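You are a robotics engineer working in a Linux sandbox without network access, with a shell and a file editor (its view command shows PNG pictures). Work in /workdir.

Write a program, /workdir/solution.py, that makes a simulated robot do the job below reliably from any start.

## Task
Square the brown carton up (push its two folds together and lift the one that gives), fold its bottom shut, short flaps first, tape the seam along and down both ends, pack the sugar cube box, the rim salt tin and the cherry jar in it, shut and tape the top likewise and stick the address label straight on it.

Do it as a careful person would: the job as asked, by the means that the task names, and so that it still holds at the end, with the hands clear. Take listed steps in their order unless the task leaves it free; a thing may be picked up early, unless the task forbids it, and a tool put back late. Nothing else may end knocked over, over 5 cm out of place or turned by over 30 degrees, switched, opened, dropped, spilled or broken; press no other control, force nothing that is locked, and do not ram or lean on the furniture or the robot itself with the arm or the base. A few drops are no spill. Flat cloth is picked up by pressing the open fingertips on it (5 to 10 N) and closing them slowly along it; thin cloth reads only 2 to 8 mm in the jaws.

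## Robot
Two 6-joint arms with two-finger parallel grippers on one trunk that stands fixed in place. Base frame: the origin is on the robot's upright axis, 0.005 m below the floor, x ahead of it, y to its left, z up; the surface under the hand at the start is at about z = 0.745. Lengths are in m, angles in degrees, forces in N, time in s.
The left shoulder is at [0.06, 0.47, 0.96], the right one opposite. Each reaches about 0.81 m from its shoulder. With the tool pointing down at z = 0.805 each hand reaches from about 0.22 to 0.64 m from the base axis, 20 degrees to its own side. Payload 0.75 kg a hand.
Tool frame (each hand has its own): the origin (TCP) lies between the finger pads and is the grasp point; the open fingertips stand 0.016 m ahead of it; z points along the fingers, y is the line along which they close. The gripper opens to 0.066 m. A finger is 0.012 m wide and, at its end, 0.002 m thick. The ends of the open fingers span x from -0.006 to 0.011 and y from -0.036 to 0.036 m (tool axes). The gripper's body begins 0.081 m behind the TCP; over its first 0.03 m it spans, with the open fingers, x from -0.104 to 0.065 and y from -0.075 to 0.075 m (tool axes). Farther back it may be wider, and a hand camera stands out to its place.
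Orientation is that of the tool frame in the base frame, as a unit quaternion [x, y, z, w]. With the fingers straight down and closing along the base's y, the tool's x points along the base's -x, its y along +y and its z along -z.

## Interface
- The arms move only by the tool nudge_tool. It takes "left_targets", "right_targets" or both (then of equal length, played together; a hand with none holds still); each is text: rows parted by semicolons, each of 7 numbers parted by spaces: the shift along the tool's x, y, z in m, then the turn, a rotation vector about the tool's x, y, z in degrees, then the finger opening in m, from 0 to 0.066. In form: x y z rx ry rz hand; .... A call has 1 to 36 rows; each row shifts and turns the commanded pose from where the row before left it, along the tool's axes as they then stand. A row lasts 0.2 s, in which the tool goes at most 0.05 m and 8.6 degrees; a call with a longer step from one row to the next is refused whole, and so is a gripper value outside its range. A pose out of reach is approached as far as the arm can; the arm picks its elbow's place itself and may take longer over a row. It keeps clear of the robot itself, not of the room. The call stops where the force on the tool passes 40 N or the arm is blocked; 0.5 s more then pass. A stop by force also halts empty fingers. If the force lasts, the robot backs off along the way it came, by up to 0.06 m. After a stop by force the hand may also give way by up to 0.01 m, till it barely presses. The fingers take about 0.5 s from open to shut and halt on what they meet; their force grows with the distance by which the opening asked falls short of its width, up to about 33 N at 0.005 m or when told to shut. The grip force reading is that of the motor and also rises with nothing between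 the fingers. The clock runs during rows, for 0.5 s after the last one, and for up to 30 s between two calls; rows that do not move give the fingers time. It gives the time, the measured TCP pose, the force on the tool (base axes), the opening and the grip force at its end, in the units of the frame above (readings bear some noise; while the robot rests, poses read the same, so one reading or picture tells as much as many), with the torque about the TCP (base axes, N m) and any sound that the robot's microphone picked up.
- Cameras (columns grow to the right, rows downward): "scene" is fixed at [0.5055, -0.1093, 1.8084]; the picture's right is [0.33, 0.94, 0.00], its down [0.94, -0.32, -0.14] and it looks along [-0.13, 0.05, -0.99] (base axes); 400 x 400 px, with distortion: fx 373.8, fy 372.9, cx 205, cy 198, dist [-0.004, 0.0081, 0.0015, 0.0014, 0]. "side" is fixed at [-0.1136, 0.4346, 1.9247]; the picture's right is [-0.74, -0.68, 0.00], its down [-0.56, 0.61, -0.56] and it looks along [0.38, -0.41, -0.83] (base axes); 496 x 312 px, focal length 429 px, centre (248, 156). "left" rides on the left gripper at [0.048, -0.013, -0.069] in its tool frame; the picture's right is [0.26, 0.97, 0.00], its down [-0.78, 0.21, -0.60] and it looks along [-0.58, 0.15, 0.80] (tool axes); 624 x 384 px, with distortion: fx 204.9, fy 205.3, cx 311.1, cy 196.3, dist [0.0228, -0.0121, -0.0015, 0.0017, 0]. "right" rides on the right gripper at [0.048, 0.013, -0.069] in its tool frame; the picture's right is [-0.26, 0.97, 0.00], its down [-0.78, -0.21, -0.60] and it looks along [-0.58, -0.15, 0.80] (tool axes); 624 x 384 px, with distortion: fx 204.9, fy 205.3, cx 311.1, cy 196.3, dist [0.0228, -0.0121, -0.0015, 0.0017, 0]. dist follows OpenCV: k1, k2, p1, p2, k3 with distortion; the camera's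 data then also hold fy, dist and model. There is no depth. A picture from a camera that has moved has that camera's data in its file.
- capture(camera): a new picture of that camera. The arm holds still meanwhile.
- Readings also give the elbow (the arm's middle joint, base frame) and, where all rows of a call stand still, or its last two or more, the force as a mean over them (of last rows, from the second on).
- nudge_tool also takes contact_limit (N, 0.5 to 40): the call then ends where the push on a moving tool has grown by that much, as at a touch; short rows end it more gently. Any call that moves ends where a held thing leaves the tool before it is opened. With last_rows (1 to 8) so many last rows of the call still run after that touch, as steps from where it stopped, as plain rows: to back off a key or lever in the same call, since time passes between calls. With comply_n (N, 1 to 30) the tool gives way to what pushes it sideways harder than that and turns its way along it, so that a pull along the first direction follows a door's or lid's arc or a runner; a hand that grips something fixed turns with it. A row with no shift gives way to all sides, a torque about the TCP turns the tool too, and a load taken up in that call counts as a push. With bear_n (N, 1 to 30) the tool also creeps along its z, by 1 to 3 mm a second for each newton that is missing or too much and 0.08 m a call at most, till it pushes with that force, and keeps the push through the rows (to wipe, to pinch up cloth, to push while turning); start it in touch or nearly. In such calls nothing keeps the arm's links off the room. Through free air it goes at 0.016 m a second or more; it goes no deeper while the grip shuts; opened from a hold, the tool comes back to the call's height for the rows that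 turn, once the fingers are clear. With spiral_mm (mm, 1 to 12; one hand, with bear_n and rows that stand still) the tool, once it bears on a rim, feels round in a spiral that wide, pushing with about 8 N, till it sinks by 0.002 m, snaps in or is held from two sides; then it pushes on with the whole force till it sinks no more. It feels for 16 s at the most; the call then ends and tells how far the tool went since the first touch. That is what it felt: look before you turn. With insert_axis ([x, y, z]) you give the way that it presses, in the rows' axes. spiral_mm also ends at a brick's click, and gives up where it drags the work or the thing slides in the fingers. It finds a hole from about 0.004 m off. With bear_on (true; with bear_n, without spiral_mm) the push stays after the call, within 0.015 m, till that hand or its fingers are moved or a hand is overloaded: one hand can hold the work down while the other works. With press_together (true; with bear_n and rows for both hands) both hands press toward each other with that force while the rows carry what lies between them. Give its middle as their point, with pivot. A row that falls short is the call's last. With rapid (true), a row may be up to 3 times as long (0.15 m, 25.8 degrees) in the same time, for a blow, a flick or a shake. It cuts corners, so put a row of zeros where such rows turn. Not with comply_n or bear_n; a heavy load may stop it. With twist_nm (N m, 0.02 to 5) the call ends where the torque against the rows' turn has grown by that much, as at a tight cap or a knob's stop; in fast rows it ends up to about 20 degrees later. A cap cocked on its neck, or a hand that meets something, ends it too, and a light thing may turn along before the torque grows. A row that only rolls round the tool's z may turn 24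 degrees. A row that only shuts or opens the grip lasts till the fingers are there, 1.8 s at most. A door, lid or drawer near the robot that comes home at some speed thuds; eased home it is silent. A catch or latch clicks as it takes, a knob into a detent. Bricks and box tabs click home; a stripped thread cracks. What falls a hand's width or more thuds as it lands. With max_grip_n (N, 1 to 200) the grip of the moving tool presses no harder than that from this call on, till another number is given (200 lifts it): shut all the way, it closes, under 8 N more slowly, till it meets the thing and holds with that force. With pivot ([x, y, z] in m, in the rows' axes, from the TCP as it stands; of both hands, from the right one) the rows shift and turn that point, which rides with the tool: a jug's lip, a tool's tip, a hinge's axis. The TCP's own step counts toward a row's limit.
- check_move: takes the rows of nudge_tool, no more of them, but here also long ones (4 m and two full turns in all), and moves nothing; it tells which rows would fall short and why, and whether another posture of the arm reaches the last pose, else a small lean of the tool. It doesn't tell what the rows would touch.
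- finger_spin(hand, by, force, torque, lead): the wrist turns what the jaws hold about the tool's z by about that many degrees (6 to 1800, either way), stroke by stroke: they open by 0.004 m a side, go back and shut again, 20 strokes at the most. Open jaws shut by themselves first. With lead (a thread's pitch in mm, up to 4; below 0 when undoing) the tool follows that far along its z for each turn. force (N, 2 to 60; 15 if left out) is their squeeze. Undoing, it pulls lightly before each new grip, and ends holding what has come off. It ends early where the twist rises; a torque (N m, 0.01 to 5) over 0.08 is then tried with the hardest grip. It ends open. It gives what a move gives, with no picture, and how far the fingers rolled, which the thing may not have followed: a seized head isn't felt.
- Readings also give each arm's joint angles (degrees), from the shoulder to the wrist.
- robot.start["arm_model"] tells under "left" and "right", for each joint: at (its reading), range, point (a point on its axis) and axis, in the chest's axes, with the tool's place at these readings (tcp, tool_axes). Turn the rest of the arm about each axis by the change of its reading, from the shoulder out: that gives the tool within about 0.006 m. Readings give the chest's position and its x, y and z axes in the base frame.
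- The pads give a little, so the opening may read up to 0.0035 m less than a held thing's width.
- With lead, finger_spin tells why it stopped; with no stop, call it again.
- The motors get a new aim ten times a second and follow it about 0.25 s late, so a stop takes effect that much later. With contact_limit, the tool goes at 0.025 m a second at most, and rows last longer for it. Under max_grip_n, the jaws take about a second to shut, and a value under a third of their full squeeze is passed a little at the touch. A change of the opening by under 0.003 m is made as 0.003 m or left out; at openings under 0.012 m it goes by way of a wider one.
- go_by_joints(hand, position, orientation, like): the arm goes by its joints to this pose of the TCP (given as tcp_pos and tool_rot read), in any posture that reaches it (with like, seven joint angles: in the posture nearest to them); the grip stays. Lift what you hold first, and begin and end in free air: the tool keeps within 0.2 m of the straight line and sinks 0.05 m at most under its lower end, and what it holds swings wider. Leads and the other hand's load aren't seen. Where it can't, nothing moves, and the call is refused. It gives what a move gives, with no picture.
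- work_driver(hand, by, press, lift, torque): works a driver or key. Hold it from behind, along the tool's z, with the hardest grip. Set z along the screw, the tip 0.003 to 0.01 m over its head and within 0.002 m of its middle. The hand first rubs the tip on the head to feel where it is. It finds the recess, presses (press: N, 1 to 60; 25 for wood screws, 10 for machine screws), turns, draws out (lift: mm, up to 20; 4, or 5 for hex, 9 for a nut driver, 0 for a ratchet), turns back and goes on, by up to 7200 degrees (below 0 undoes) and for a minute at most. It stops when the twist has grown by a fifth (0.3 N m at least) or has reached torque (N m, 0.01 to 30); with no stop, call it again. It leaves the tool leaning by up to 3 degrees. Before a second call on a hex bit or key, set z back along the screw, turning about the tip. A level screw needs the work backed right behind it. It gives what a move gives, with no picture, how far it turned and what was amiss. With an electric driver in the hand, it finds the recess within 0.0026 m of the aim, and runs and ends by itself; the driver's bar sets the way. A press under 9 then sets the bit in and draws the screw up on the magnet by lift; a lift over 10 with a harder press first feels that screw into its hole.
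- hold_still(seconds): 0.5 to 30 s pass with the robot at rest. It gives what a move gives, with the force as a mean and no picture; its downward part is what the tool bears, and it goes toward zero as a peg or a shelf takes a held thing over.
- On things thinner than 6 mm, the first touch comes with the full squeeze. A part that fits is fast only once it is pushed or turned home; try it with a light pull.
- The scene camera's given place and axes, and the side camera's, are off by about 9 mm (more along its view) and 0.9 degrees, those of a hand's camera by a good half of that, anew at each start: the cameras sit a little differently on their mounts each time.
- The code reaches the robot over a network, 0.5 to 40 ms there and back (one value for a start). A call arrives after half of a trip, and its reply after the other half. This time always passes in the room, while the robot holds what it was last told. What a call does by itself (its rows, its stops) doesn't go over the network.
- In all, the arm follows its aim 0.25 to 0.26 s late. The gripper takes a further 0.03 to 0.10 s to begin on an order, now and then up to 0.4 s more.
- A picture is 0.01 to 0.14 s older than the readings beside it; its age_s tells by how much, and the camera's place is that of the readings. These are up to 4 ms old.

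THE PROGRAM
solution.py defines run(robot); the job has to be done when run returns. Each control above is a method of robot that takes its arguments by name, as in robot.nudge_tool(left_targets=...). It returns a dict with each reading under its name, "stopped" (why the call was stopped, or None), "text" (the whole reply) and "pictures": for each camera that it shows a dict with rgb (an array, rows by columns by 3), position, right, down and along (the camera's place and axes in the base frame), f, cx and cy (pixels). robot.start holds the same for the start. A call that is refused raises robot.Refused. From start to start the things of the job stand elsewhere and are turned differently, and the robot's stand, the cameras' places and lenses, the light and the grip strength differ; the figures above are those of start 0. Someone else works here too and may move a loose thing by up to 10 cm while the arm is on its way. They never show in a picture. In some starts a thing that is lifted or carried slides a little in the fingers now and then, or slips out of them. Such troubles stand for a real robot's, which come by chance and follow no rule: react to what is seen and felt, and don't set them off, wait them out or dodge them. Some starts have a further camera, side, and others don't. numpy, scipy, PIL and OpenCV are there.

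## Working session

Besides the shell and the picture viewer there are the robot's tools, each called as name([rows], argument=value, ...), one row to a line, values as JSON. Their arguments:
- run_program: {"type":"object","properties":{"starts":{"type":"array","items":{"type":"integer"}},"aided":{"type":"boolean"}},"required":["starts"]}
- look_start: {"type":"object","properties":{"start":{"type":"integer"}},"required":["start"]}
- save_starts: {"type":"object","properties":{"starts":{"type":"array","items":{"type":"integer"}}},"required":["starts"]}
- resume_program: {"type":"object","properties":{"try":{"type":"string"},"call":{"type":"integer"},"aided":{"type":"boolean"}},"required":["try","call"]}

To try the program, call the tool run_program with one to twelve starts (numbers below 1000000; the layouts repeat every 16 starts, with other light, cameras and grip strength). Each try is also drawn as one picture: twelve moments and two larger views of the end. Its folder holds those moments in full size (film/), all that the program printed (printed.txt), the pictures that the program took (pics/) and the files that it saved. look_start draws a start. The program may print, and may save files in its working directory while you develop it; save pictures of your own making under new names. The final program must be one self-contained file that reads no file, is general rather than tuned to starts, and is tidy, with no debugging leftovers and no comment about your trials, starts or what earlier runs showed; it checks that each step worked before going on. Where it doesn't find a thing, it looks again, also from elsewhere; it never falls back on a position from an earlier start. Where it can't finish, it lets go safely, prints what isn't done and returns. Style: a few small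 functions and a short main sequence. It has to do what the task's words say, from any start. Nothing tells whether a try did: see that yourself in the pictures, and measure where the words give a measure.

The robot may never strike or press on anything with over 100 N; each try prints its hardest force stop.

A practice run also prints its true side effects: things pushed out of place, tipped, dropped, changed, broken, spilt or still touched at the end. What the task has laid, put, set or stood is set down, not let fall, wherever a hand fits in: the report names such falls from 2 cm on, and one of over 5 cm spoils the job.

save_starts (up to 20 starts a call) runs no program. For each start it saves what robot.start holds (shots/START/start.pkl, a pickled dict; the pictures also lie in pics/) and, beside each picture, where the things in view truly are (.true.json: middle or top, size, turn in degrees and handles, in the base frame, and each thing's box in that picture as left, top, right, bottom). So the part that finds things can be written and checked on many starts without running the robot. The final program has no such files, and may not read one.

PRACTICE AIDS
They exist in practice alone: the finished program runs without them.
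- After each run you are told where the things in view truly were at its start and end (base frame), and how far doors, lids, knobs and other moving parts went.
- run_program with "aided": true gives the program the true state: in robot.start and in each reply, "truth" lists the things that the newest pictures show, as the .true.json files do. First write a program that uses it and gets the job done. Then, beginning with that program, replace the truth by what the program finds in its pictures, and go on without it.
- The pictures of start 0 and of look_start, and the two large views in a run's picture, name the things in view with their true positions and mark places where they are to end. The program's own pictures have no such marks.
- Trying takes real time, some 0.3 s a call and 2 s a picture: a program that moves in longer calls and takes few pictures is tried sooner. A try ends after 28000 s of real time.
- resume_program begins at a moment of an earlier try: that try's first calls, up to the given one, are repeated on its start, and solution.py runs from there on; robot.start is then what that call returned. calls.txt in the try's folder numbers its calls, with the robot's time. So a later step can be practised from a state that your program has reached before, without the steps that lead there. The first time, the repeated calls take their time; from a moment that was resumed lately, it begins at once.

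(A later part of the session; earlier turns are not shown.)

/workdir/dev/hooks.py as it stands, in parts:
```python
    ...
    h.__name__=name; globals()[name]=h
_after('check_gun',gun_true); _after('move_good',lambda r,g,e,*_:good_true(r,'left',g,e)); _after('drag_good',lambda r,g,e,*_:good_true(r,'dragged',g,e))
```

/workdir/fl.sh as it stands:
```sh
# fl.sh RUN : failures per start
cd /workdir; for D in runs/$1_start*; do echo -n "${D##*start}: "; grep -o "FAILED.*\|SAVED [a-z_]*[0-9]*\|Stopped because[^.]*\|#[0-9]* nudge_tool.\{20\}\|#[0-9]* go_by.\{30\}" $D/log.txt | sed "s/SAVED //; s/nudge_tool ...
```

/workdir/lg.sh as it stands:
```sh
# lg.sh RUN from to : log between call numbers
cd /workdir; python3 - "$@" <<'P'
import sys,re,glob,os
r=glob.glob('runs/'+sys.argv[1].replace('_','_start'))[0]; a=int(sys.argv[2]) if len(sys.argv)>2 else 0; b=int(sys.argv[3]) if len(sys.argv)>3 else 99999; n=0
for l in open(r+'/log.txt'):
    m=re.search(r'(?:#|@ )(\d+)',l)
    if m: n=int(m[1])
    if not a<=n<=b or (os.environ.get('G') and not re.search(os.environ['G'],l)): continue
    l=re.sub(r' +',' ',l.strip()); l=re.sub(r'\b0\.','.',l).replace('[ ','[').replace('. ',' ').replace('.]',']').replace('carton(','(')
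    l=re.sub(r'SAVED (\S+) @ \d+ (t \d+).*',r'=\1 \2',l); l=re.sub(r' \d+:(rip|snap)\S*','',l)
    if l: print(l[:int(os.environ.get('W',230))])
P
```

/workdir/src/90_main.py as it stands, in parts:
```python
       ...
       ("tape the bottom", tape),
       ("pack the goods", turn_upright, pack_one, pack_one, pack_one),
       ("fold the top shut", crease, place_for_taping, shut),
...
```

run_program(starts=[224,225,226,227,228,229,230,231,232,233,236,239], aided=true)

```text
start 224: the program ran to its end; ended at 1666 s after 866 calls; force stops 0; side effects: none; picture: runs/120_start224/film.png
truly, at the start (base frame, m): brown carton middle [0.407, -0.194, 0.741], turned -92.0 degrees; sugar cube box middle [0.505, -0.037, 0.757], turned -11.0 degrees; brown carton inside top [0.357, -0.192, 0.828], turned -92.0 degrees; rim salt tin middle [0.382, 0.242, 0.757], turned -99.0 degrees; cherry jar middle [0.388, -0.016, 0.77], turned -57.0 degrees; address label middle [0.491, 0.12, 0.815], turned -92.0 degrees; label feeder middle [0.517, 0.12, 0.777], turned -92.0 degrees; brown carton left bottom flap middle [0.314, -0.155, 0.748], turned to 0.0 degrees (shut 90.0, open 0.0); brown carton left wall middle [0.408, -0.159, 0.748], turned to 2.0 degrees (shut 90.0, open 0.0); brown carton front bottom flap middle [0.308, -0.19, 0.741], turned to 0.0 degrees (shut 90.0, open 0.0); brown carton back bottom flap middle [0.301, -0.36, 0.751], turned to 0.0 degrees (shut 90.0, open 0.0); brown carton back wall middle [0.4, -0.364, 0.751], turned to 178.0 degrees (shut 90.0, open 0.0); brown carton left top flap middle [0.503, -0.163, 0.748], turned to 0.0 degrees (shut 90.0, open 0.0); brown carton front top flap middle [0.506, -0.199, 0.741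], turned to 0.0 degrees (shut 90.0, open 0.0); brown carton right bottom flap middle [0.303, -0.395, 0.744], turned to -0.0 degrees (shut 90.0, open 0.0); brown carton right wall middle [0.398, -0.399, 0.744], turned to 2.0 degrees (shut 90.0, open 0.0)
truly, at the end (base frame, m): brown carton middle [0.46, -0.157, 0.797], turned -55.0 degrees; address label middle [0.415, -0.171, 0.854], turned -145.0 degrees; brown carton right top flap middle [0.434, -0.269, 0.849], turned to 89.9 degrees (shut 90.0, open 0.0); brown carton back top flap middle [0.351, -0.228, 0.853], turned to 90.1 degrees (shut 90.0, open 0.0); red tape gun middle [0.381, -0.586, 0.769], turned 7.0 degrees; brown carton right wall middle [0.457, -0.305, 0.797], turned to 91.5 degrees (shut 90.0, open 0.0); brown carton back wall middle [0.315, -0.253, 0.797], turned to 88.5 degrees (shut 90.0, open 0.0); brown carton front top flap middle [0.425, -0.182, 0.853], turned to 90.2 degrees (shut 90.0, open 0.0)
truly, parts that move: brown carton left bottom flap turns from 90 (shut) to 0 (open) degrees: 0 at the start, 0 to 112.6 on the way, 89.7 at the end; brown carton left wall turns from 90 (shut) to 0 (open) degrees: 2 at the start, 2 to 135 on the way, 91.5 at the end; brown carton front bottom flap turns from 90 (shut) to 0 (open) degrees: 0 at the start, -0.1 to 90.3 on the way, 90 at the end; brown carton back bottom flap turns from 90 (shut) to 0 (open) degrees: 0 at the start, -0.4 to 90.3 on the way, 90 at the end; brown carton back wall turns from 90 (shut) to 0 (open) degrees: 178 at the start, 45 to 178 on the way, 88.5 at the end; brown carton left top flap turns from 90 (shut) to 0 (open) degrees: 0 at the start, 0 to 111.1 on the way, 89.9 at the end; brown carton front top flap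 turns from 90 (shut) to 0 (open) degrees: 0 at the start, -0.9 to 90.3 on the way, 90.2 at the end; brown carton right bottom flap turns from 90 (shut) to 0 (open) degrees: -0 at the start, -0 to 107.3 on the way, 89.7 at the end

start 225: the program ran to its end; ended at 1413 s after 766 calls; force stops 0; side effects: none; picture: runs/120_start225/film.png
truly, at the start (base frame, m): brown carton middle [0.339, -0.181, 0.737], turned -87.0 degrees; sugar cube box middle [0.223, 0.058, 0.752], turned -87.0 degrees; brown carton inside top [0.29, -0.184, 0.824], turned -87.0 degrees; rim salt tin middle [0.376, 0.214, 0.752], turned -84.0 degrees; cherry jar middle [0.233, 0.195, 0.765], turned 18.0 degrees; address label middle [0.431, 0.098, 0.81], turned -87.0 degrees; brown carton left bottom flap middle [0.243, -0.151, 0.744], turned to 0.0 degrees (shut 90.0, open 0.0); brown carton left wall middle [0.338, -0.146, 0.744], turned to 2.0 degrees (shut 90.0, open 0.0); label feeder middle [0.457, 0.1, 0.773], turned -87.0 degrees; brown carton front bottom flap middle [0.24, -0.186, 0.737], turned to 0.0 degrees (shut 90.0, open 0.0); brown carton left top flap middle [0.432, -0.142, 0.744], turned to 0.0 degrees (shut 90.0, open 0.0); brown carton front top flap middle [0.438, -0.177, 0.737], turned to 0.0 degrees (shut 90.0, open 0.0); brown carton back bottom flap middle [0.249, -0.356, 0.747], turned to 0.0 degrees (shut 90.0, open 0.0); brown carton back wall middle [0.347, -0.351, 0.747], turned to 178.0 degrees (shut 90.0, open 0.0); brown carton back top flap middle [0.446, -0.346, 0.747], turned to 0.0 degrees (shut 90.0, open 0.0)
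truly, at the end (base frame, m): brown carton middle [0.444, -0.124, 0.793], turned -47.0 degrees; address label middle [0.401, -0.142, 0.85], turned -136.0 degrees; brown carton right top flap middle [0.432, -0.238, 0.845], turned to 89.8 degrees (shut 90.0, open 0.0); brown carton back top flap middle [0.344, -0.209, 0.848], turned to 90.1 degrees (shut 90.0, open 0.0); red tape gun middle [0.375, -0.614, 0.764], turned 13.0 degrees; brown carton right wall middle [0.461, -0.271, 0.793], turned to 91.8 degrees (shut 90.0, open 0.0); brown carton back wall middle [0.312, -0.238, 0.793], turned to 88.2 degrees (shut 90.0, open 0.0); brown carton front top flap middle [0.412, -0.154, 0.848], turned to 90.1 degrees (shut 90.0, open 0.0)
truly, parts that move: brown carton left bottom flap turns from 90 (shut) to 0 (open) degrees: 0 at the start, 0 to 106.3 on the way, 89.7 at the end; brown carton left wall turns from 90 (shut) to 0 (open) degrees: 2 at the start, 2 to 135 on the way, 91.8 at the end; brown carton front bottom flap turns from 90 (shut) to 0 (open) degrees: 0 at the start, -0.3 to 90.3 on the way, 90 at the end; brown carton left top flap turns from 90 (shut) to 0 (open) degrees: 0 at the start, 0 to 107.6 on the way, 89.8 at the end; brown carton front top flap turns from 90 (shut) to 0 (open) degrees: 0 at the start, -0.4 to 90.3 on the way, 90.1 at the end; brown carton back bottom flap turns from 90 (shut) to 0 (open) degrees: 0 at the start, -0.6 to 90.3 on the way, 90 at the end; brown carton back wall turns from 90 (shut) to 0 (open) degrees: 178 at the start, 45 to 178 on the way, 88.2 at the end; brown carton back top flap turns from 90 (shut) to 0 (open) degrees: 0 at the start, 0 to 90.3 on the way, 90.1 at the end

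start 226: the program ran to its end; ended at 1341 s after 715 calls; force stops 0; side effects: none; picture: runs/120_start226/film.png
truly, at the start (base frame, m): brown carton middle [0.353, -0.16, 0.751], turned -89.0 degrees; sugar cube box middle [0.475, 0.249, 0.766], turned -107.0 degrees; brown carton inside top [0.304, -0.161, 0.838], turned -89.0 degrees; rim salt tin middle [0.427, 0.069, 0.766], turned 107.0 degrees; cherry jar middle [0.583, 0.189, 0.779], turned 15.0 degrees; address label middle [0.606, 0.046, 0.825], turned -130.0 degrees; brown carton left wall middle [0.352, -0.125, 0.758], turned to 2.0 degrees (shut 90.0, open 0.0); brown carton left top flap middle [0.447, -0.123, 0.758], turned to 0.0 degrees (shut 90.0, open 0.0); brown carton front top flap middle [0.452, -0.158, 0.751], turned to 0.0 degrees (shut 90.0, open 0.0); brown carton left bottom flap middle [0.258, -0.127, 0.758], turned to 0.0 degrees (shut 90.0, open 0.0); brown carton front bottom flap middle [0.254, -0.163, 0.751], turned to 0.0 degrees (shut 90.0, open 0.0); brown carton back wall middle [0.357, -0.33, 0.761], turned to 178.0 degrees (shut 90.0, open 0.0); brown carton back top flap middle [0.456, -0.328, 0.761], turned to 0.0 degrees (shut 90.0, open 0.0); brown carton back bottom flap middle [0.259, -0.333, 0.761], turned to 0.0 degrees (shut 90.0, open 0.0); brown carton right wall middle [0.358, -0.365, 0.754], turned to 2.0 degrees (shut 90.0, open 0.0); brown carton right top flap middle [0.453, -0.363, 0.754], turned to -0.0 degrees (shut 90.0, open 0.0)
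truly, at the end (base frame, m): brown carton middle [0.488, -0.123, 0.807], turned -46.0 degrees; address label middle [0.447, -0.146, 0.864], turned -136.0 degrees; brown carton back top flap middle [0.39, -0.209, 0.862], turned to 90.1 degrees (shut 90.0, open 0.0); brown carton right top flap middle [0.479, -0.236, 0.859], turned to 89.9 degrees (shut 90.0, open 0.0); brown carton back wall middle [0.359, -0.239, 0.807], turned to 88.0 degrees (shut 90.0, open 0.0)
truly, parts that move: brown carton left wall turns from 90 (shut) to 0 (open) degrees: 2 at the start, 2 to 135 on the way, 92 at the end; brown carton left top flap turns from 90 (shut) to 0 (open) degrees: 0 at the start, 0 to 104.8 on the way, 89.9 at the end; brown carton front top flap turns from 90 (shut) to 0 (open) degrees: 0 at the start, -0.8 to 90.3 on the way, 90.2 at the end; brown carton left bottom flap turns from 90 (shut) to 0 (open) degrees: 0 at the start, 0 to 105.8 on the way, 89.8 at the end; brown carton front bottom flap turns from 90 (shut) to 0 (open) degrees: 0 at the start, 0 to 90.3 on the way, 90 at the end; brown carton back wall turns from 90 (shut) to 0 (open) degrees: 178 at the start, 45 to 178 on the way, 88 at the end; brown carton back top flap turns from 90 (shut) to 0 (open) degrees: 0 at the start, 0 to 90.3 on the way, 90.1 at the end; brown carton back bottom flap turns from 90 (shut) to 0 (open) degrees: 0 at the start, 0 to 90.3 on the way, 90.1 at the end

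start 227: the program ran to its end; ended at 1440 s after 744 calls; force stops 0; side effects: none; picture: runs/120_start227/film.png
truly, at the start (base frame, m): brown carton middle [0.374, -0.162, 0.736], turned -68.0 degrees; sugar cube box middle [0.329, 0.062, 0.752], turned 62.0 degrees; brown carton inside top [0.328, -0.18, 0.823], turned -68.0 degrees; rim salt tin middle [0.456, 0.11, 0.752], turned 39.0 degrees; cherry jar middle [0.566, 0.241, 0.765], turned 96.0 degrees; address label middle [0.573, 0.068, 0.81], turned -73.0 degrees; brown carton left wall middle [0.361, -0.129, 0.743], turned to 2.0 degrees (shut 90.0, open 0.0); brown carton left bottom flap middle [0.273, -0.165, 0.743], turned to 0.0 degrees (shut 90.0, open 0.0); brown carton front bottom flap middle [0.282, -0.199, 0.736], turned to 0.0 degrees (shut 90.0, open 0.0); brown carton left top flap middle [0.449, -0.094, 0.743], turned to 0.0 degrees (shut 90.0, open 0.0); label feeder middle [0.597, 0.076, 0.772], turned -73.0 degrees; brown carton front top flap middle [0.466, -0.125, 0.736], turned to 0.0 degrees (shut 90.0, open 0.0); brown carton back wall middle [0.437, -0.32, 0.746], turned to 178.0 degrees (shut 90.0, open 0.0); brown carton back bottom flap middle [0.345, -0.356, 0.746], turned to 0.0 degrees (shut 90.0, open 0.0); brown carton back top flap middle [0.529, -0.283, 0.746], turned to 0.0 degrees (shut 90.0, open 0.0)
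truly, at the end (base frame, m): brown carton middle [0.455, -0.154, 0.792], turned -53.0 degrees; address label middle [0.409, -0.173, 0.85], turned -144.0 degrees; brown carton right top flap middle [0.433, -0.266, 0.844], turned to 89.8 degrees (shut 90.0, open 0.0); brown carton back top flap middle [0.348, -0.228, 0.848], turned to 90.1 degrees (shut 90.0, open 0.0); brown carton right wall middle [0.457, -0.301, 0.792], turned to 91.7 degrees (shut 90.0, open 0.0); red tape gun middle [0.481, -0.558, 0.764], turned -13.0 degrees; brown carton front top flap middle [0.421, -0.18, 0.848], turned to 90.1 degrees (shut 90.0, open 0.0); brown carton back wall middle [0.313, -0.254, 0.792], turned to 88.3 degrees (shut 90.0, open 0.0)
truly, parts that move: brown carton left wall turns from 90 (shut) to 0 (open) degrees: 2 at the start, 2 to 135 on the way, 91.7 at the end; brown carton left bottom flap turns from 90 (shut) to 0 (open) degrees: 0 at the start, 0 to 108.5 on the way, 89.7 at the end; brown carton front bottom flap turns from 90 (shut) to 0 (open) degrees: 0 at the start, 0 to 90.3 on the way, 90 at the end; brown carton left top flap turns from 90 (shut) to 0 (open) degrees: 0 at the start, 0 to 109.2 on the way, 89.8 at the end; brown carton front top flap turns from 90 (shut) to 0 (open) degrees: 0 at the start, 0 to 90.3 on the way, 90.1 at the end; brown carton back wall turns from 90 (shut) to 0 (open) degrees: 178 at the start, 45 to 178 on the way, 88.3 at the end; brown carton back bottom flap turns from 90 (shut) to 0 (open) degrees: 0 at the start, 0 to 90.3 on the way, 90 at the end; brown carton back top flap turns from 90 (shut) to 0 (open) degrees: 0 at the start, -0.1 to 90.3 on the way, 90.1 at the end

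start 228: the program ran to its end; ended at 1360 s after 754 calls; force stops 0; side effects: none; picture: runs/120_start228/film.png
truly, at the start (base frame, m): brown carton middle [0.401, -0.137, 0.749], turned -88.0 degrees; sugar cube box middle [0.337, 0.19, 0.764], turned 133.0 degrees; brown carton inside top [0.352, -0.138, 0.836], turned -88.0 degrees; rim salt tin middle [0.296, 0.061, 0.764], turned 123.0 degrees; cherry jar middle [0.429, 0.044, 0.777], turned 159.0 degrees; address label middle [0.541, 0.134, 0.822], turned -113.0 degrees; brown carton left wall middle [0.4, -0.102, 0.756], turned to 2.0 degrees (shut 90.0, open 0.0); brown carton left bottom flap middle [0.305, -0.105, 0.756], turned to 0.0 degrees (shut 90.0, open 0.0); brown carton front bottom flap middle [0.303, -0.14, 0.749], turned to 0.0 degrees (shut 90.0, open 0.0); brown carton left top flap middle [0.495, -0.099, 0.756], turned to 0.0 degrees (shut 90.0, open 0.0); brown carton front top flap middle [0.5, -0.134, 0.749], turned to 0.0 degrees (shut 90.0, open 0.0); brown carton back wall middle [0.406, -0.307, 0.759], turned to 178.0 degrees (shut 90.0, open 0.0); brown carton back bottom flap middle [0.308, -0.31, 0.759], turned to 0.0 degrees (shut 90.0, open 0.0); brown carton back top flap middle [0.505, -0.304, 0.759], turned to 0.0 degrees (shut 90.0, open 0.0); brown carton right bottom flap middle [0.312, -0.345, 0.752], turned to -0.0 degrees (shut 90.0, open 0.0); label feeder middle [0.565, 0.124, 0.785], turned -113.0 degrees
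truly, at the end (base frame, m): brown carton middle [0.491, -0.118, 0.804], turned -46.0 degrees; address label middle [0.451, -0.137, 0.862], turned -136.0 degrees; brown carton back top flap middle [0.394, -0.205, 0.86], turned to 90.1 degrees (shut 90.0, open 0.0); brown carton back wall middle [0.363, -0.235, 0.804], turned to 88.8 degrees (shut 90.0, open 0.0); brown carton right top flap middle [0.482, -0.233, 0.856], turned to 89.9 degrees (shut 90.0, open 0.0)
truly, parts that move: brown carton left wall turns from 90 (shut) to 0 (open) degrees: 2 at the start, 2 to 135 on the way, 91.2 at the end; brown carton left bottom flap turns from 90 (shut) to 0 (open) degrees: 0 at the start, 0 to 109.6 on the way, 89.8 at the end; brown carton front bottom flap turns from 90 (shut) to 0 (open) degrees: 0 at the start, -0.1 to 90.3 on the way, 90 at the end; brown carton left top flap turns from 90 (shut) to 0 (open) degrees: 0 at the start, 0 to 113.2 on the way, 89.9 at the end; brown carton front top flap turns from 90 (shut) to 0 (open) degrees: 0 at the start, -1 to 90.3 on the way, 90.2 at the end; brown carton back wall turns from 90 (shut) to 0 (open) degrees: 178 at the start, 45 to 178 on the way, 88.8 at the end; brown carton back bottom flap turns from 90 (shut) to 0 (open) degrees: 0 at the start, -0.4 to 90.3 on the way, 90 at the end; brown carton back top flap turns from 90 (shut) to 0 (open) degrees: 0 at the start, 0 to 90.3 on the way, 90.1 at the end

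start 229: the program ran to its end; ended at 1609 s after 910 calls; force stops 2, the hardest at 40 N; side effects: none; picture: runs/120_start229/film.png
truly, at the start (base frame, m): brown carton middle [0.485, -0.222, 0.738], turned -89.0 degrees; sugar cube box middle [0.289, -0.013, 0.753], turned -69.0 degrees; brown carton inside top [0.436, -0.223, 0.825], turned -89.0 degrees; rim salt tin middle [0.437, 0.182, 0.753], turned 88.0 degrees; cherry jar middle [0.337, 0.171, 0.766], turned -63.0 degrees; address label middle [0.566, 0.072, 0.812], turned -69.0 degrees; label feeder middle [0.59, 0.082, 0.774], turned -69.0 degrees; brown carton left bottom flap middle [0.389, -0.189, 0.745], turned to 0.0 degrees (shut 90.0, open 0.0); brown carton front bottom flap middle [0.386, -0.224, 0.738], turned to 0.0 degrees (shut 90.0, open 0.0); brown carton left wall middle [0.484, -0.187, 0.745], turned to 2.0 degrees (shut 90.0, open 0.0); brown carton back bottom flap middle [0.39, -0.394, 0.748], turned to 0.0 degrees (shut 90.0, open 0.0); brown carton left top flap middle [0.579, -0.185, 0.745], turned to 0.0 degrees (shut 90.0, open 0.0); brown carton right bottom flap middle [0.395, -0.429, 0.741], turned to -0.0 degrees (shut 90.0, open 0.0); brown carton back wall middle [0.489, -0.392, 0.748], turned to 178.0 degrees (shut 90.0, open 0.0); brown carton front top flap middle [0.584, -0.22, 0.738], turned to 0.0 degrees (shut 90.0, open 0.0)
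truly, at the end (base frame, m): brown carton middle [0.46, -0.149, 0.794], turned -52.0 degrees; address label middle [0.418, -0.166, 0.851], turned -140.0 degrees; brown carton right top flap middle [0.439, -0.261, 0.846], turned to 89.8 degrees (shut 90.0, open 0.0); brown carton right wall middle [0.465, -0.296, 0.794], turned to 91.8 degrees (shut 90.0, open 0.0); brown carton back top flap middle [0.354, -0.225, 0.849], turned to 90.1 degrees (shut 90.0, open 0.0); brown carton front top flap middle [0.426, -0.175, 0.849], turned to 90.1 degrees (shut 90.0, open 0.0)
truly, parts that move: brown carton left bottom flap turns from 90 (shut) to 0 (open) degrees: 0 at the start, 0 to 106.3 on the way, 89.8 at the end; brown carton front bottom flap turns from 90 (shut) to 0 (open) degrees: 0 at the start, -0.1 to 90.3 on the way, 90 at the end; brown carton left wall turns from 90 (shut) to 0 (open) degrees: 2 at the start, 2 to 135 on the way, 91.8 at the end; brown carton back bottom flap turns from 90 (shut) to 0 (open) degrees: 0 at the start, -0.2 to 90.3 on the way, 90 at the end; brown carton left top flap turns from 90 (shut) to 0 (open) degrees: 0 at the start, 0 to 97.3 on the way, 89.8 at the end; brown carton right bottom flap turns from 90 (shut) to 0 (open) degrees: -0 at the start, -0 to 106.5 on the way, 89.7 at the end; brown carton back wall turns from 90 (shut) to 0 (open) degrees: 178 at the start, 45 to 178 on the way, 88.2 at the end; brown carton front top flap turns from 90 (shut) to 0 (open) degrees: 0 at the start, -0.3 to 90.3 on the way, 90.1 at the end

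start 230: the program ran to its end; ended at 1766 s after 914 calls; force stops 0; side effects: none; picture: runs/120_start230/film.png
truly, at the start (base frame, m): brown carton middle [0.332, -0.089, 0.737], turned -99.0 degrees; sugar cube box middle [0.272, 0.153, 0.752], turned -134.0 degrees; brown carton inside top [0.283, -0.082, 0.823], turned -99.0 degrees; rim salt tin middle [0.368, 0.335, 0.752], turned 2.0 degrees; cherry jar middle [0.362, 0.087, 0.765], turned 25.0 degrees; address label middle [0.496, 0.126, 0.81], turned -114.0 degrees; brown carton left bottom flap middle [0.244, -0.04, 0.744], turned to 0.0 degrees (shut 90.0, open 0.0); brown carton left wall middle [0.338, -0.055, 0.744], turned to 2.0 degrees (shut 90.0, open 0.0); brown carton front bottom flap middle [0.235, -0.074, 0.737], turned to 0.0 degrees (shut 90.0, open 0.0); label feeder middle [0.519, 0.116, 0.772], turned -114.0 degrees; brown carton left top flap middle [0.431, -0.069, 0.744], turned to 0.0 degrees (shut 90.0, open 0.0); brown carton front top flap middle [0.43, -0.105, 0.737], turned to 0.0 degrees (shut 90.0, open 0.0); brown carton back bottom flap middle [0.208, -0.242, 0.747], turned to 0.0 degrees (shut 90.0, open 0.0); brown carton back wall middle [0.306, -0.257, 0.747], turned to 178.0 degrees (shut 90.0, open 0.0); brown carton back top flap middle [0.404, -0.272, 0.747], turned to 0.0 degrees (shut 90.0, open 0.0)
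truly, at the end (base frame, m): brown carton middle [0.448, -0.186, 0.792], turned -59.0 degrees; address label middle [0.398, -0.199, 0.85], turned -148.0 degrees; brown carton right top flap middle [0.414, -0.294, 0.844], turned to 90.0 degrees (shut 90.0, open 0.0); brown carton back top flap middle [0.333, -0.247, 0.848], turned to 90.1 degrees (shut 90.0, open 0.0); red tape gun middle [0.308, -0.583, 0.764], turned 18.0 degrees; brown carton right wall middle [0.434, -0.332, 0.792], turned to 92.0 degrees (shut 90.0, open 0.0); brown carton back wall middle [0.296, -0.269, 0.792], turned to 88.0 degrees (shut 90.0, open 0.0); brown carton front top flap middle [0.411, -0.208, 0.848], turned to 90.3 degrees (shut 90.0, open 0.0); brown carton left top flap middle [0.33, -0.161, 0.844], turned to 90.0 degrees (shut 90.0, open 0.0)
truly, parts that move: brown carton left bottom flap turns from 90 (shut) to 0 (open) degrees: 0 at the start, 0 to 108.7 on the way, 89.7 at the end; brown carton left wall turns from 90 (shut) to 0 (open) degrees: 2 at the start, 2 to 135 on the way, 92 at the end; brown carton front bottom flap turns from 90 (shut) to 0 (open) degrees: 0 at the start, -0.2 to 90.3 on the way, 90 at the end; brown carton left top flap turns from 90 (shut) to 0 (open) degrees: 0 at the start, 0 to 113 on the way, 90 at the end; brown carton front top flap turns from 90 (shut) to 0 (open) degrees: 0 at the start, -0.2 to 90.3 on the way, 90.3 at the end; brown carton back bottom flap turns from 90 (shut) to 0 (open) degrees: 0 at the start, -0.3 to 90.3 on the way, 90 at the end; brown carton back wall turns from 90 (shut) to 0 (open) degrees: 178 at the start, 45 to 178 on the way, 88 at the end; brown carton back top flap turns from 90 (shut) to 0 (open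) degrees: 0 at the start, -0.2 to 90.3 on the way, 90.1 at the end

start 231: the program ran to its end; ended at 1583 s after 837 calls; force stops 3, the hardest at 40 N; side effects: none; picture: runs/120_start231/film.png
truly, at the start (base frame, m): brown carton middle [0.26, -0.151, 0.739], turned -95.0 degrees; sugar cube box middle [0.337, 0.034, 0.754], turned 32.0 degrees; brown carton inside top [0.211, -0.146, 0.825], turned -95.0 degrees; rim salt tin middle [0.329, 0.149, 0.754], turned 19.0 degrees; cherry jar middle [0.441, -0.05, 0.767], turned -137.0 degrees; address label middle [0.537, 0.08, 0.812], turned -132.0 degrees; label feeder middle [0.556, 0.062, 0.774], turned -132.0 degrees; brown carton front top flap middle [0.359, -0.16, 0.739], turned to 0.0 degrees (shut 90.0, open 0.0); brown carton left top flap middle [0.358, -0.125, 0.746], turned to 0.0 degrees (shut 90.0, open 0.0); brown carton back top flap middle [0.343, -0.329, 0.749], turned to 0.0 degrees (shut 90.0, open 0.0); brown carton left wall middle [0.264, -0.116, 0.746], turned to 2.0 degrees (shut 90.0, open 0.0); brown carton back wall middle [0.244, -0.32, 0.749], turned to 178.0 degrees (shut 90.0, open 0.0); brown carton left bottom flap middle [0.169, -0.107, 0.746], turned to 0.0 degrees (shut 90.0, open 0.0); brown carton front bottom flap middle [0.162, -0.142, 0.739], turned to 0.0 degrees (shut 90.0, open 0.0); brown carton back bottom flap middle [0.146, -0.311, 0.749], turned to 0.0 degrees (shut 90.0, open 0.0); leaflet middle [0.642, -0.434, 0.87], turned -106.0 degrees
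truly, at the end (base frame, m): brown carton middle [0.469, -0.151, 0.794], turned -54.0 degrees; address label middle [0.424, -0.167, 0.852], turned -142.0 degrees; brown carton right top flap middle [0.445, -0.263, 0.846], turned to 90.0 degrees (shut 90.0, open 0.0); brown carton back top flap middle [0.361, -0.224, 0.85], turned to 90.1 degrees (shut 90.0, open 0.0); brown carton right wall middle [0.47, -0.298, 0.794], turned to 91.7 degrees (shut 90.0, open 0.0); brown carton back wall middle [0.326, -0.249, 0.794], turned to 88.3 degrees (shut 90.0, open 0.0); brown carton front top flap middle [0.434, -0.176, 0.85], turned to 90.2 degrees (shut 90.0, open 0.0)
truly, parts that move: brown carton front top flap turns from 90 (shut) to 0 (open) degrees: 0 at the start, -0.4 to 90.3 on the way, 90.2 at the end; brown carton left top flap turns from 90 (shut) to 0 (open) degrees: 0 at the start, 0 to 105.6 on the way, 90 at the end; brown carton back top flap turns from 90 (shut) to 0 (open) degrees: 0 at the start, -0.9 to 90.3 on the way, 90.1 at the end; brown carton left wall turns from 90 (shut) to 0 (open) degrees: 2 at the start, 2 to 135 on the way, 91.7 at the end; brown carton back wall turns from 90 (shut) to 0 (open) degrees: 178 at the start, 45 to 178 on the way, 88.3 at the end; brown carton left bottom flap turns from 90 (shut) to 0 (open) degrees: 0 at the start, 0 to 108.2 on the way, 89.8 at the end; brown carton front bottom flap turns from 90 (shut) to 0 (open) degrees: 0 at the start, 0 to 90.3 on the way, 90 at the end; brown carton back bottom flap turns from 90 (shut) to 0 (open) degrees: 0 at the start, -0.3 to 90.3 on the way, 90 at the end

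start 232: the program ran to its end; ended at 1404 s after 791 calls; force stops 0; side effects: none; picture: runs/120_start232/film.png
truly, at the start (base frame, m): brown carton middle [0.444, -0.218, 0.737], turned -76.0 degrees; sugar cube box middle [0.275, 0.048, 0.752], turned 111.0 degrees; brown carton inside top [0.396, -0.23, 0.823], turned -76.0 degrees; rim salt tin middle [0.368, 0.016, 0.752], turned 179.0 degrees; cherry jar middle [0.333, 0.168, 0.765], turned -142.0 degrees; address label middle [0.481, 0.074, 0.81], turned -76.0 degrees; label feeder middle [0.506, 0.08, 0.772], turned -76.0 degrees; brown carton left bottom flap middle [0.344, -0.207, 0.743], turned to 0.0 degrees (shut 90.0, open 0.0); brown carton front bottom flap middle [0.348, -0.242, 0.737], turned to 0.0 degrees (shut 90.0, open 0.0); brown carton left wall middle [0.436, -0.184, 0.743], turned to 2.0 degrees (shut 90.0, open 0.0); brown carton left top flap middle [0.528, -0.161, 0.743], turned to 0.0 degrees (shut 90.0, open 0.0); brown carton back bottom flap middle [0.389, -0.407, 0.746], turned to 0.0 degrees (shut 90.0, open 0.0); brown carton front top flap middle [0.54, -0.195, 0.737], turned to 0.0 degrees (shut 90.0, open 0.0); brown carton back wall middle [0.485, -0.383, 0.746], turned to 178.0 degrees (shut 90.0, open 0.0); brown carton right bottom flap middle [0.401, -0.44, 0.74], turned to -0.0 degrees (shut 90.0, open 0.0)
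truly, at the end (base frame, m): brown carton middle [0.467, -0.148, 0.792], turned -53.0 degrees; address label middle [0.424, -0.165, 0.85], turned -141.0 degrees; brown carton right top flap middle [0.445, -0.261, 0.844], turned to 89.8 degrees (shut 90.0, open 0.0); brown carton back top flap middle [0.36, -0.223, 0.848], turned to 90.1 degrees (shut 90.0, open 0.0); brown carton right wall middle [0.47, -0.296, 0.792], turned to 91.8 degrees (shut 90.0, open 0.0); brown carton back wall middle [0.326, -0.25, 0.792], turned to 88.2 degrees (shut 90.0, open 0.0); brown carton front top flap middle [0.433, -0.175, 0.848], turned to 90.1 degrees (shut 90.0, open 0.0)
truly, parts that move: brown carton left bottom flap turns from 90 (shut) to 0 (open) degrees: 0 at the start, 0 to 107.7 on the way, 89.7 at the end; brown carton front bottom flap turns from 90 (shut) to 0 (open) degrees: 0 at the start, -0.1 to 90.3 on the way, 90 at the end; brown carton left wall turns from 90 (shut) to 0 (open) degrees: 2 at the start, 2 to 135 on the way, 91.8 at the end; brown carton left top flap turns from 90 (shut) to 0 (open) degrees: 0 at the start, 0 to 104.7 on the way, 89.8 at the end; brown carton back bottom flap turns from 90 (shut) to 0 (open) degrees: 0 at the start, -0.3 to 90.3 on the way, 90 at the end; brown carton front top flap turns from 90 (shut) to 0 (open) degrees: 0 at the start, -0.2 to 90.3 on the way, 90.1 at the end; brown carton back wall turns from 90 (shut) to 0 (open) degrees: 178 at the start, 45 to 178 on the way, 88.2 at the end; brown carton right bottom flap turns from 90 (shut) to 0 (open) degrees: -0 at the start, -0 to 107.3 on the way, 89.7 at the end

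start 233: the program ran to its end; ended at 1414 s after 760 calls; force stops 0; side effects: none; picture: runs/120_start233/film.png
truly, at the start (base frame, m): brown carton middle [0.25, -0.17, 0.745], turned -92.0 degrees; sugar cube box middle [0.351, 0.035, 0.76], turned -36.0 degrees; brown carton inside top [0.201, -0.169, 0.832], turned -92.0 degrees; rim salt tin middle [0.323, 0.247, 0.76], turned 69.0 degrees; cherry jar middle [0.349, 0.159, 0.773], turned 45.0 degrees; address label middle [0.489, 0.055, 0.819], turned -91.0 degrees; brown carton left top flap middle [0.346, -0.138, 0.752], turned to 0.0 degrees (shut 90.0, open 0.0); brown carton front top flap middle [0.349, -0.173, 0.745], turned to 0.0 degrees (shut 90.0, open 0.0); brown carton left wall middle [0.251, -0.135, 0.752], turned to 2.0 degrees (shut 90.0, open 0.0); brown carton left bottom flap middle [0.156, -0.133, 0.752], turned to 0.0 degrees (shut 90.0, open 0.0); brown carton front bottom flap middle [0.151, -0.168, 0.745], turned to 0.0 degrees (shut 90.0, open 0.0); brown carton back top flap middle [0.344, -0.343, 0.755], turned to 0.0 degrees (shut 90.0, open 0.0); brown carton back wall middle [0.245, -0.34, 0.755], turned to 178.0 degrees (shut 90.0, open 0.0); label feeder middle [0.515, 0.055, 0.781], turned -91.0 degrees; brown carton back bottom flap middle [0.147, -0.337, 0.755], turned to 0.0 degrees (shut 90.0, open 0.0); leaflet middle [0.689, -0.253, 0.876], turned -96.0 degrees
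truly, at the end (base frame, m): brown carton middle [0.464, -0.151, 0.801], turned -53.0 degrees; address label middle [0.419, -0.168, 0.858], turned -143.0 degrees; brown carton right top flap middle [0.442, -0.263, 0.853], turned to 89.9 degrees (shut 90.0, open 0.0); brown carton back top flap middle [0.357, -0.226, 0.856], turned to 90.1 degrees (shut 90.0, open 0.0); brown carton back wall middle [0.323, -0.252, 0.801], turned to 88.5 degrees (shut 90.0, open 0.0); red tape gun middle [0.318, -0.629, 0.772], turned -12.0 degrees; brown carton right wall middle [0.467, -0.298, 0.801], turned to 91.5 degrees (shut 90.0, open 0.0); brown carton front top flap middle [0.43, -0.177, 0.856], turned to 90.2 degrees (shut 90.0, open 0.0)
truly, parts that move: brown carton left top flap turns from 90 (shut) to 0 (open) degrees: 0 at the start, 0 to 107.7 on the way, 89.9 at the end; brown carton front top flap turns from 90 (shut) to 0 (open) degrees: 0 at the start, -1 to 90.3 on the way, 90.2 at the end; brown carton left wall turns from 90 (shut) to 0 (open) degrees: 2 at the start, 2 to 135 on the way, 91.5 at the end; brown carton left bottom flap turns from 90 (shut) to 0 (open) degrees: 0 at the start, 0 to 106 on the way, 89.7 at the end; brown carton front bottom flap turns from 90 (shut) to 0 (open) degrees: 0 at the start, 0 to 90.3 on the way, 90 at the end; brown carton back top flap turns from 90 (shut) to 0 (open) degrees: 0 at the start, 0 to 90.3 on the way, 90.1 at the end; brown carton back wall turns from 90 (shut) to 0 (open) degrees: 178 at the start, 45 to 178 on the way, 88.5 at the end; brown carton back bottom flap turns from 90 (shut) to 0 (open) degrees: 0 at the start, -0.1 to 90.3 on the way, 90.1 at the end

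start 236: the program ran to its end; ended at 1036 s after 593 calls; force stops 8, the hardest at 55 N; side effects: none; picture: runs/120_start236/film.png
truly, at the start (base frame, m): brown carton middle [0.382, -0.264, 0.736], turned -102.0 degrees; sugar cube box middle [0.381, 0.129, 0.751], turned -148.0 degrees; brown carton inside top [0.334, -0.254, 0.823], turned -102.0 degrees; rim salt tin middle [0.513, 0.12, 0.751], turned 7.0 degrees; cherry jar middle [0.453, 0.032, 0.764], turned 77.0 degrees; address label middle [0.54, -0.016, 0.81], turned -102.0 degrees; brown carton left wall middle [0.389, -0.23, 0.743], turned to 2.0 degrees (shut 90.0, open 0.0); brown carton left bottom flap middle [0.296, -0.211, 0.743], turned to 0.0 degrees (shut 90.0, open 0.0); brown carton front bottom flap middle [0.285, -0.244, 0.736], turned to 0.0 degrees (shut 90.0, open 0.0); brown carton left top flap middle [0.482, -0.249, 0.743], turned to 0.0 degrees (shut 90.0, open 0.0); brown carton front top flap middle [0.479, -0.284, 0.736], turned to 0.0 degrees (shut 90.0, open 0.0); brown carton back wall middle [0.348, -0.431, 0.746], turned to 178.0 degrees (shut 90.0, open 0.0); brown carton back bottom flap middle [0.251, -0.411, 0.746], turned to 0.0 degrees (shut 90.0, open 0.0); label feeder middle [0.566, -0.021, 0.772], turned -102.0 degrees; brown carton back top flap middle [0.445, -0.451, 0.746], turned to 0.0 degrees (shut 90.0, open 0.0); leaflet middle [0.736, -0.424, 0.867], turned -102.0 degrees
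truly, at the end (base frame, m): sugar cube box middle [0.32, 0.083, 0.751], turned -99.0 degrees; brown carton inside top [0.326, -0.208, 0.823], turned -84.0 degrees; rim salt tin middle [0.513, 0.12, 0.751], turned 7.0 degrees; cherry jar middle [0.453, 0.032, 0.764], turned 77.0 degrees; address label middle [0.543, -0.006, 0.81], turned -107.0 degrees; leaflet middle [0.736, -0.424, 0.867], turned -102.0 degrees; brown carton right top flap middle [0.482, -0.311, 0.823], turned to -0.0 degrees (shut 90.0, open 0.0); brown carton back top flap middle [0.473, -0.187, 0.909], turned to 0.9 degrees (shut 90.0, open 0.0)
truly, parts that move: brown carton left wall turns from 90 (shut) to 0 (open) degrees: 2 at the start, 2 to 135 on the way, 91.9 at the end; brown carton left bottom flap turns from 90 (shut) to 0 (open) degrees: 0 at the start, 0 to 106.6 on the way, 89.8 at the end; brown carton front bottom flap turns from 90 (shut) to 0 (open) degrees: 0 at the start, 0 to 90.3 on the way, 90.1 at the end; brown carton left top flap turns from 90 (shut) to 0 (open) degrees: 0 at the start, 0 to 0 on the way, 0 at the end; brown carton front top flap turns from 90 (shut) to 0 (open) degrees: 0 at the start, -0.2 to 2.6 on the way, 1.1 at the end; brown carton back wall turns from 90 (shut) to 0 (open) degrees: 178 at the start, 45 to 178 on the way, 88.1 at the end; brown carton back bottom flap turns from 90 (shut) to 0 (open) degrees: 0 at the start, -0.2 to 90.3 on the way, 90.1 at the end; brown carton back top flap turns from 90 (shut) to 0 (open) degrees: 0 at the start, -0.3 to 1.9 on the way, 0.9 at the end

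start 239: the program ran to its end; ended at 2068 s after 1173 calls; force stops 9, the hardest at 40 N; side effects: none; picture: runs/120_start239/film.png
truly, at the start (base frame, m): brown carton middle [0.339, -0.169, 0.743], turned -97.0 degrees; sugar cube box middle [0.498, 0.117, 0.758], turned 112.0 degrees; brown carton inside top [0.289, -0.163, 0.83], turned -97.0 degrees; rim salt tin middle [0.511, -0.024, 0.758], turned -62.0 degrees; cherry jar middle [0.355, 0.08, 0.771], turned 146.0 degrees; address label middle [0.602, 0.111, 0.816], turned -109.0 degrees; brown carton left wall middle [0.343, -0.134, 0.75], turned to 2.0 degrees (shut 90.0, open 0.0); brown carton left top flap middle [0.437, -0.145, 0.75], turned to 0.0 degrees (shut 90.0, open 0.0); brown carton front top flap middle [0.437, -0.181, 0.743], turned to 0.0 degrees (shut 90.0, open 0.0); brown carton back wall middle [0.318, -0.337, 0.753], turned to 178.0 degrees (shut 90.0, open 0.0); brown carton left bottom flap middle [0.249, -0.122, 0.75], turned to 0.0 degrees (shut 90.0, open 0.0); brown carton front bottom flap middle [0.241, -0.157, 0.743], turned to 0.0 degrees (shut 90.0, open 0.0); brown carton back top flap middle [0.416, -0.349, 0.753], turned to 0.0 degrees (shut 90.0, open 0.0); brown carton back bottom flap middle [0.22, -0.325, 0.753], turned to 0.0 degrees (shut 90.0, open 0.0); label feeder middle [0.626, 0.103, 0.779], turned -109.0 degrees
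truly, at the end (base frame, m): brown carton middle [0.5, -0.115, 0.798], turned -46.0 degrees; address label middle [0.456, -0.135, 0.856], turned -137.0 degrees; red tape gun middle [0.396, -0.578, 0.77], turned -7.0 degrees; brown carton back top flap middle [0.402, -0.202, 0.854], turned to 90.1 degrees (shut 90.0, open 0.0); brown carton right top flap middle [0.491, -0.229, 0.85], turned to 89.9 degrees (shut 90.0, open 0.0); brown carton back wall middle [0.371, -0.232, 0.798], turned to 88.2 degrees (shut 90.0, open 0.0)
truly, parts that move: brown carton left wall turns from 90 (shut) to 0 (open) degrees: 2 at the start, 2 to 135 on the way, 91.8 at the end; brown carton left top flap turns from 90 (shut) to 0 (open) degrees: 0 at the start, 0 to 103.8 on the way, 89.9 at the end; brown carton front top flap turns from 90 (shut) to 0 (open) degrees: 0 at the start, -0.4 to 90.3 on the way, 90.2 at the end; brown carton back wall turns from 90 (shut) to 0 (open) degrees: 178 at the start, 45 to 178 on the way, 88.2 at the end; brown carton left bottom flap turns from 90 (shut) to 0 (open) degrees: 0 at the start, 0 to 106.1 on the way, 89.7 at the end; brown carton front bottom flap turns from 90 (shut) to 0 (open) degrees: 0 at the start, -0.1 to 90.3 on the way, 90 at the end; brown carton back top flap turns from 90 (shut) to 0 (open) degrees: 0 at the start, -0.4 to 90.3 on the way, 90.1 at the end; brown carton back bottom flap turns from 90 (shut) to 0 (open) degrees: 0 at the start, 0 to 90.3 on the way, 90 at the end
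```

```bash
cd /workdir; W=3000 sh fl.sh 120 | sed 's/pack_one/p/g; s/move_good/mg/g; s/ h,//g' | cut -c1-1300; W=220 sh lg.sh 120_236 385 470
```

```text
224:  sq182 st233 cr267 pl293 shut327 tape401 #431 None left hand out  up463 p510 p536 p591 cr637 pl667 shut701 tape763 label832 return_gun851 

225:  sq93 st124 cr158 pl185 shut219 tape292 up352 p398 p445 p492 cr509 pl538 shut572 tape632 label732 return_gun751 

226:  sq92 st122 cr156 pl183 shut217 tape278 up338 p386 p433 p480 cr497 pl528 shut562 tape623 label692 return_gun699 

227:  sq93 st123 cr157 pl183 shut217 tape288 up348 p375 p422 p469 cr486 pl546 shut580 tape639 label710 return_gun729 

228:  sq129 st161 cr195 pl223 shut257 tape317 up379 p426 p474 p521 cr538 pl569 shut603 tape663 label732 return_gun739 

229:  sq130 st161 cr195 pl222 shut256 tape317 up377 p426 #458 stopped in row 9 (r FAILED something has slipped out of the fingers [p, pack, mg, move, move, play, play, require] fail461 #465 None right hand out FAILED the rim salt tin has been moved [p, pack, mg, reach_good, confirm] fail496 p539 p566 cr583 pl612 shut646 #660 stopped in row 4 (r #664 stopped in row 5 (r tape716 label787 FAILED there is no room to remove [return_gun, rehearse] fail795 FAILED there is no room to remove [return_gun, rehearse] fail820 FAILED there is no room to remove [return_gun, rehearse] fail845 FAILED there is no room to remove [return_gun, rehearse] fail870 FAILED there is no room to remove [return_gun, rehearse] fail895 Stopped because there is no room to remove 

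230:  sq134 st187 cr221 pl248 shut282 tape355 up446 p493 p540 p567 cr584 FAILED there is no room to work on the carton [pl, bring_carton, make_room, rehearse] fail585 FAILED there is no room to work on the carton [pl, bring_carton, make_room, rehearse] fail603 FAILED there is no room to work on the carton [pl, bring_carton, make_room, rehearse] fail621 FAILED there is no room to work on the carton [pl, bring_carton, make_room, rehearse] fail639 #692 None the left wrist pl718 shut752 tape812 label881 return_gun900 

231:  FAILED the fingers have landed on something [sq, lay_out, make_room, move_away, remove, mg, settle, require] fail55 FAILED the sugar cube box has been moved [sq, lay_out, make_room, move_away, remove, mg, reach_good, confirm] fail96 #174 stopped in row 5 (r #177 stopped in row 10 ( #180 stopped in row 31 ( sq241 #243 None left hand out  st277 cr311 pl339 shut373 tape448 up513 p539 p565 p591 cr608 pl640 shut674 tape735 label804 return_gun823 

232:  sq130 st160 cr194 pl220 shut254 tape313 up371 FAILED the sugar cube box has been moved [p, pack, mg, reach_good, confirm] fail405 p448 p474 FAILED the hand does not hold the cherry jar [p, pack, mg, holds, require] fail485 FAILED the cherry jar has been moved [p, pack, mg, reach_good, confirm] fail517 p560 cr577 pl607 shut641 tape700 label769 return_gun776 

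233:  sq133 st164 cr198 pl226 shut260 tape333 up394 p441 p488 p515 cr532 pl561 shut595 tape657 label726 return_gun745 

236:  sq131 st162 cr196 pl222 shut256 tape328 up386 FAILED the hand does not hold the sugar cube box [p, pack, move_away, remove, mg, holds, require] fail397 FAILED the sugar cube box has been moved [p, pack, move_away, remove, mg, reach_good, confirm] fail429 FAILED the sugar cube box has been moved [p, pack, mg, reach_good, confirm] fail480 #512 stopped in row 10 ( #515 stopped in row 6 (r #518 stopped in row 10 ( #521 stopped in row 11 ( FAILED a move was cut short [p, pack, mg, move, move, play, play] fail524 #562 stopped in row 10 ( #565 stopped in row 6 (r #568 stopped in row 11 ( #571 stopped in row 11 ( FAILED a move was cut short [p, pack, mg, move, move, play, play] fail574 Stopped because a move was cut short 

239:  #123 stopped in row 4 (r #126 stopped in row 6 (r #129 stopped in row 8 (r #132 stopped in row 8 (r FAILED a move was cut short [sq, open_flat, move, move, play, play] fail135 FAILED there is no room to open the carton [sq, lay_out, make_room, rehearse] fail176 FAILED the rim salt tin has been moved [sq, lay_out, make_room, move_away, remove, mg, reach_good, confirm] fail217 #315 stopped in row 3 (r #318 stopped in row 6 (r #321 stopped in row 8 (r #324 stopped in row 5 (l FAILED a move was cut short [sq, open_flat, move, move, play, play] fail327 #446 stopped in row 5 (r sq467 st500 cr534 pl563 shut597 tape671 up738 p764 p790 FAILED the sugar cube box has been moved [p, pack, mg, reach_good, confirm] fail824 p889 #891 None left hand out  cr909 pl973 shut1007 tape1070 label1139 return_gun1158 

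#386 LOC (.405 -.203 -85) moved (.001 -.003 -0) skew -0 hits [139] err [-5 -31 -55] yaw .5 roll 90 tilt .0 th 92 fl 89 89 90 90 | 0 0 ? 0
shows .01
=turn_upright386 t 694
?move_good 0s no; plan move_it_away 0s room 12 [(.300 .060 90)]
plan remove 0s room 14 [move_good box(.383 .126 -149) (.300 .060 -90) 0 0 90]
spot box .82 (.385 .127 -149) [4 -2] -1
FAILED the hand does not hold the sugar cube box ['pack_one', 'pack', 'move_away', 'perform', 'remove', 'h', 'move_good', 'holds', 'require']
#397 err [-5 -31 29] yaw .5 roll 90 tilt .0 th 92 fl ? 89 90 90 | 0 ? 0 0
=fail397 t 714
#414 LOC (.405 -.203 -85) moved (.000 -.000 -0) skew -0 hits [142] err [-5 -31 29] yaw .6 roll 90 tilt .0 th 92 fl 89 89 90 90 | 0 0 ? 0
?move_good 0s no; plan move_it_away 0s room 12 [(.300 .060 90)]
plan remove 0s room 14 [move_good box(.385 .127 -149) (.300 .060 -90) 0 0 90]
spot box .60 (.448 .172 -148) [-9 -11] -2
spot box .42 (.459 .181 -146) [2 -2] -0
FAILED the sugar cube box has been moved ['pack_one', 'pack', 'move_away', 'perform', 'remove', 'h', 'move_good', 'reach_good', 'confirm']
#429 err [-5 -31 29] yaw .7 roll 90 tilt .0 th 92 fl ? 89 ? 90 | ? 0 ? 0
=fail429 t 760
#446 LOC (.405 -.202 -85) moved (-.001 .000 -0) skew -0 hits [143] err [-4 -31 29] yaw .7 roll 90 tilt .0 th 92 fl 89 89 90 90 | 0 0 ? 0
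?move_good 0s no; plan move_it_away 1s room 12 [(.300 .060 90)]
plan remove 0s room 15 [drag_good box(.459 .181 -146) (.300 .060 -90) 0 90 90]
spot box .93 (.460 .181 -146) [3 -2] -0
#461 dragged box [-15 17 -2] yaw -9 w 59.8 66.1
plan move_good 0s room 12 [box(.300 .060 -90) (.405 -.203 95) 1 180 76 .23]
spot box .80 (.318 .071 -101) [1 -4] -2
spot box .60 (.317 .071 -99) [ -4] -0
FAILED the sugar cube box has been moved ['pack_one', 'pack', 'perform', 'h', 'move_good', 'reach_good', 'confirm']
```

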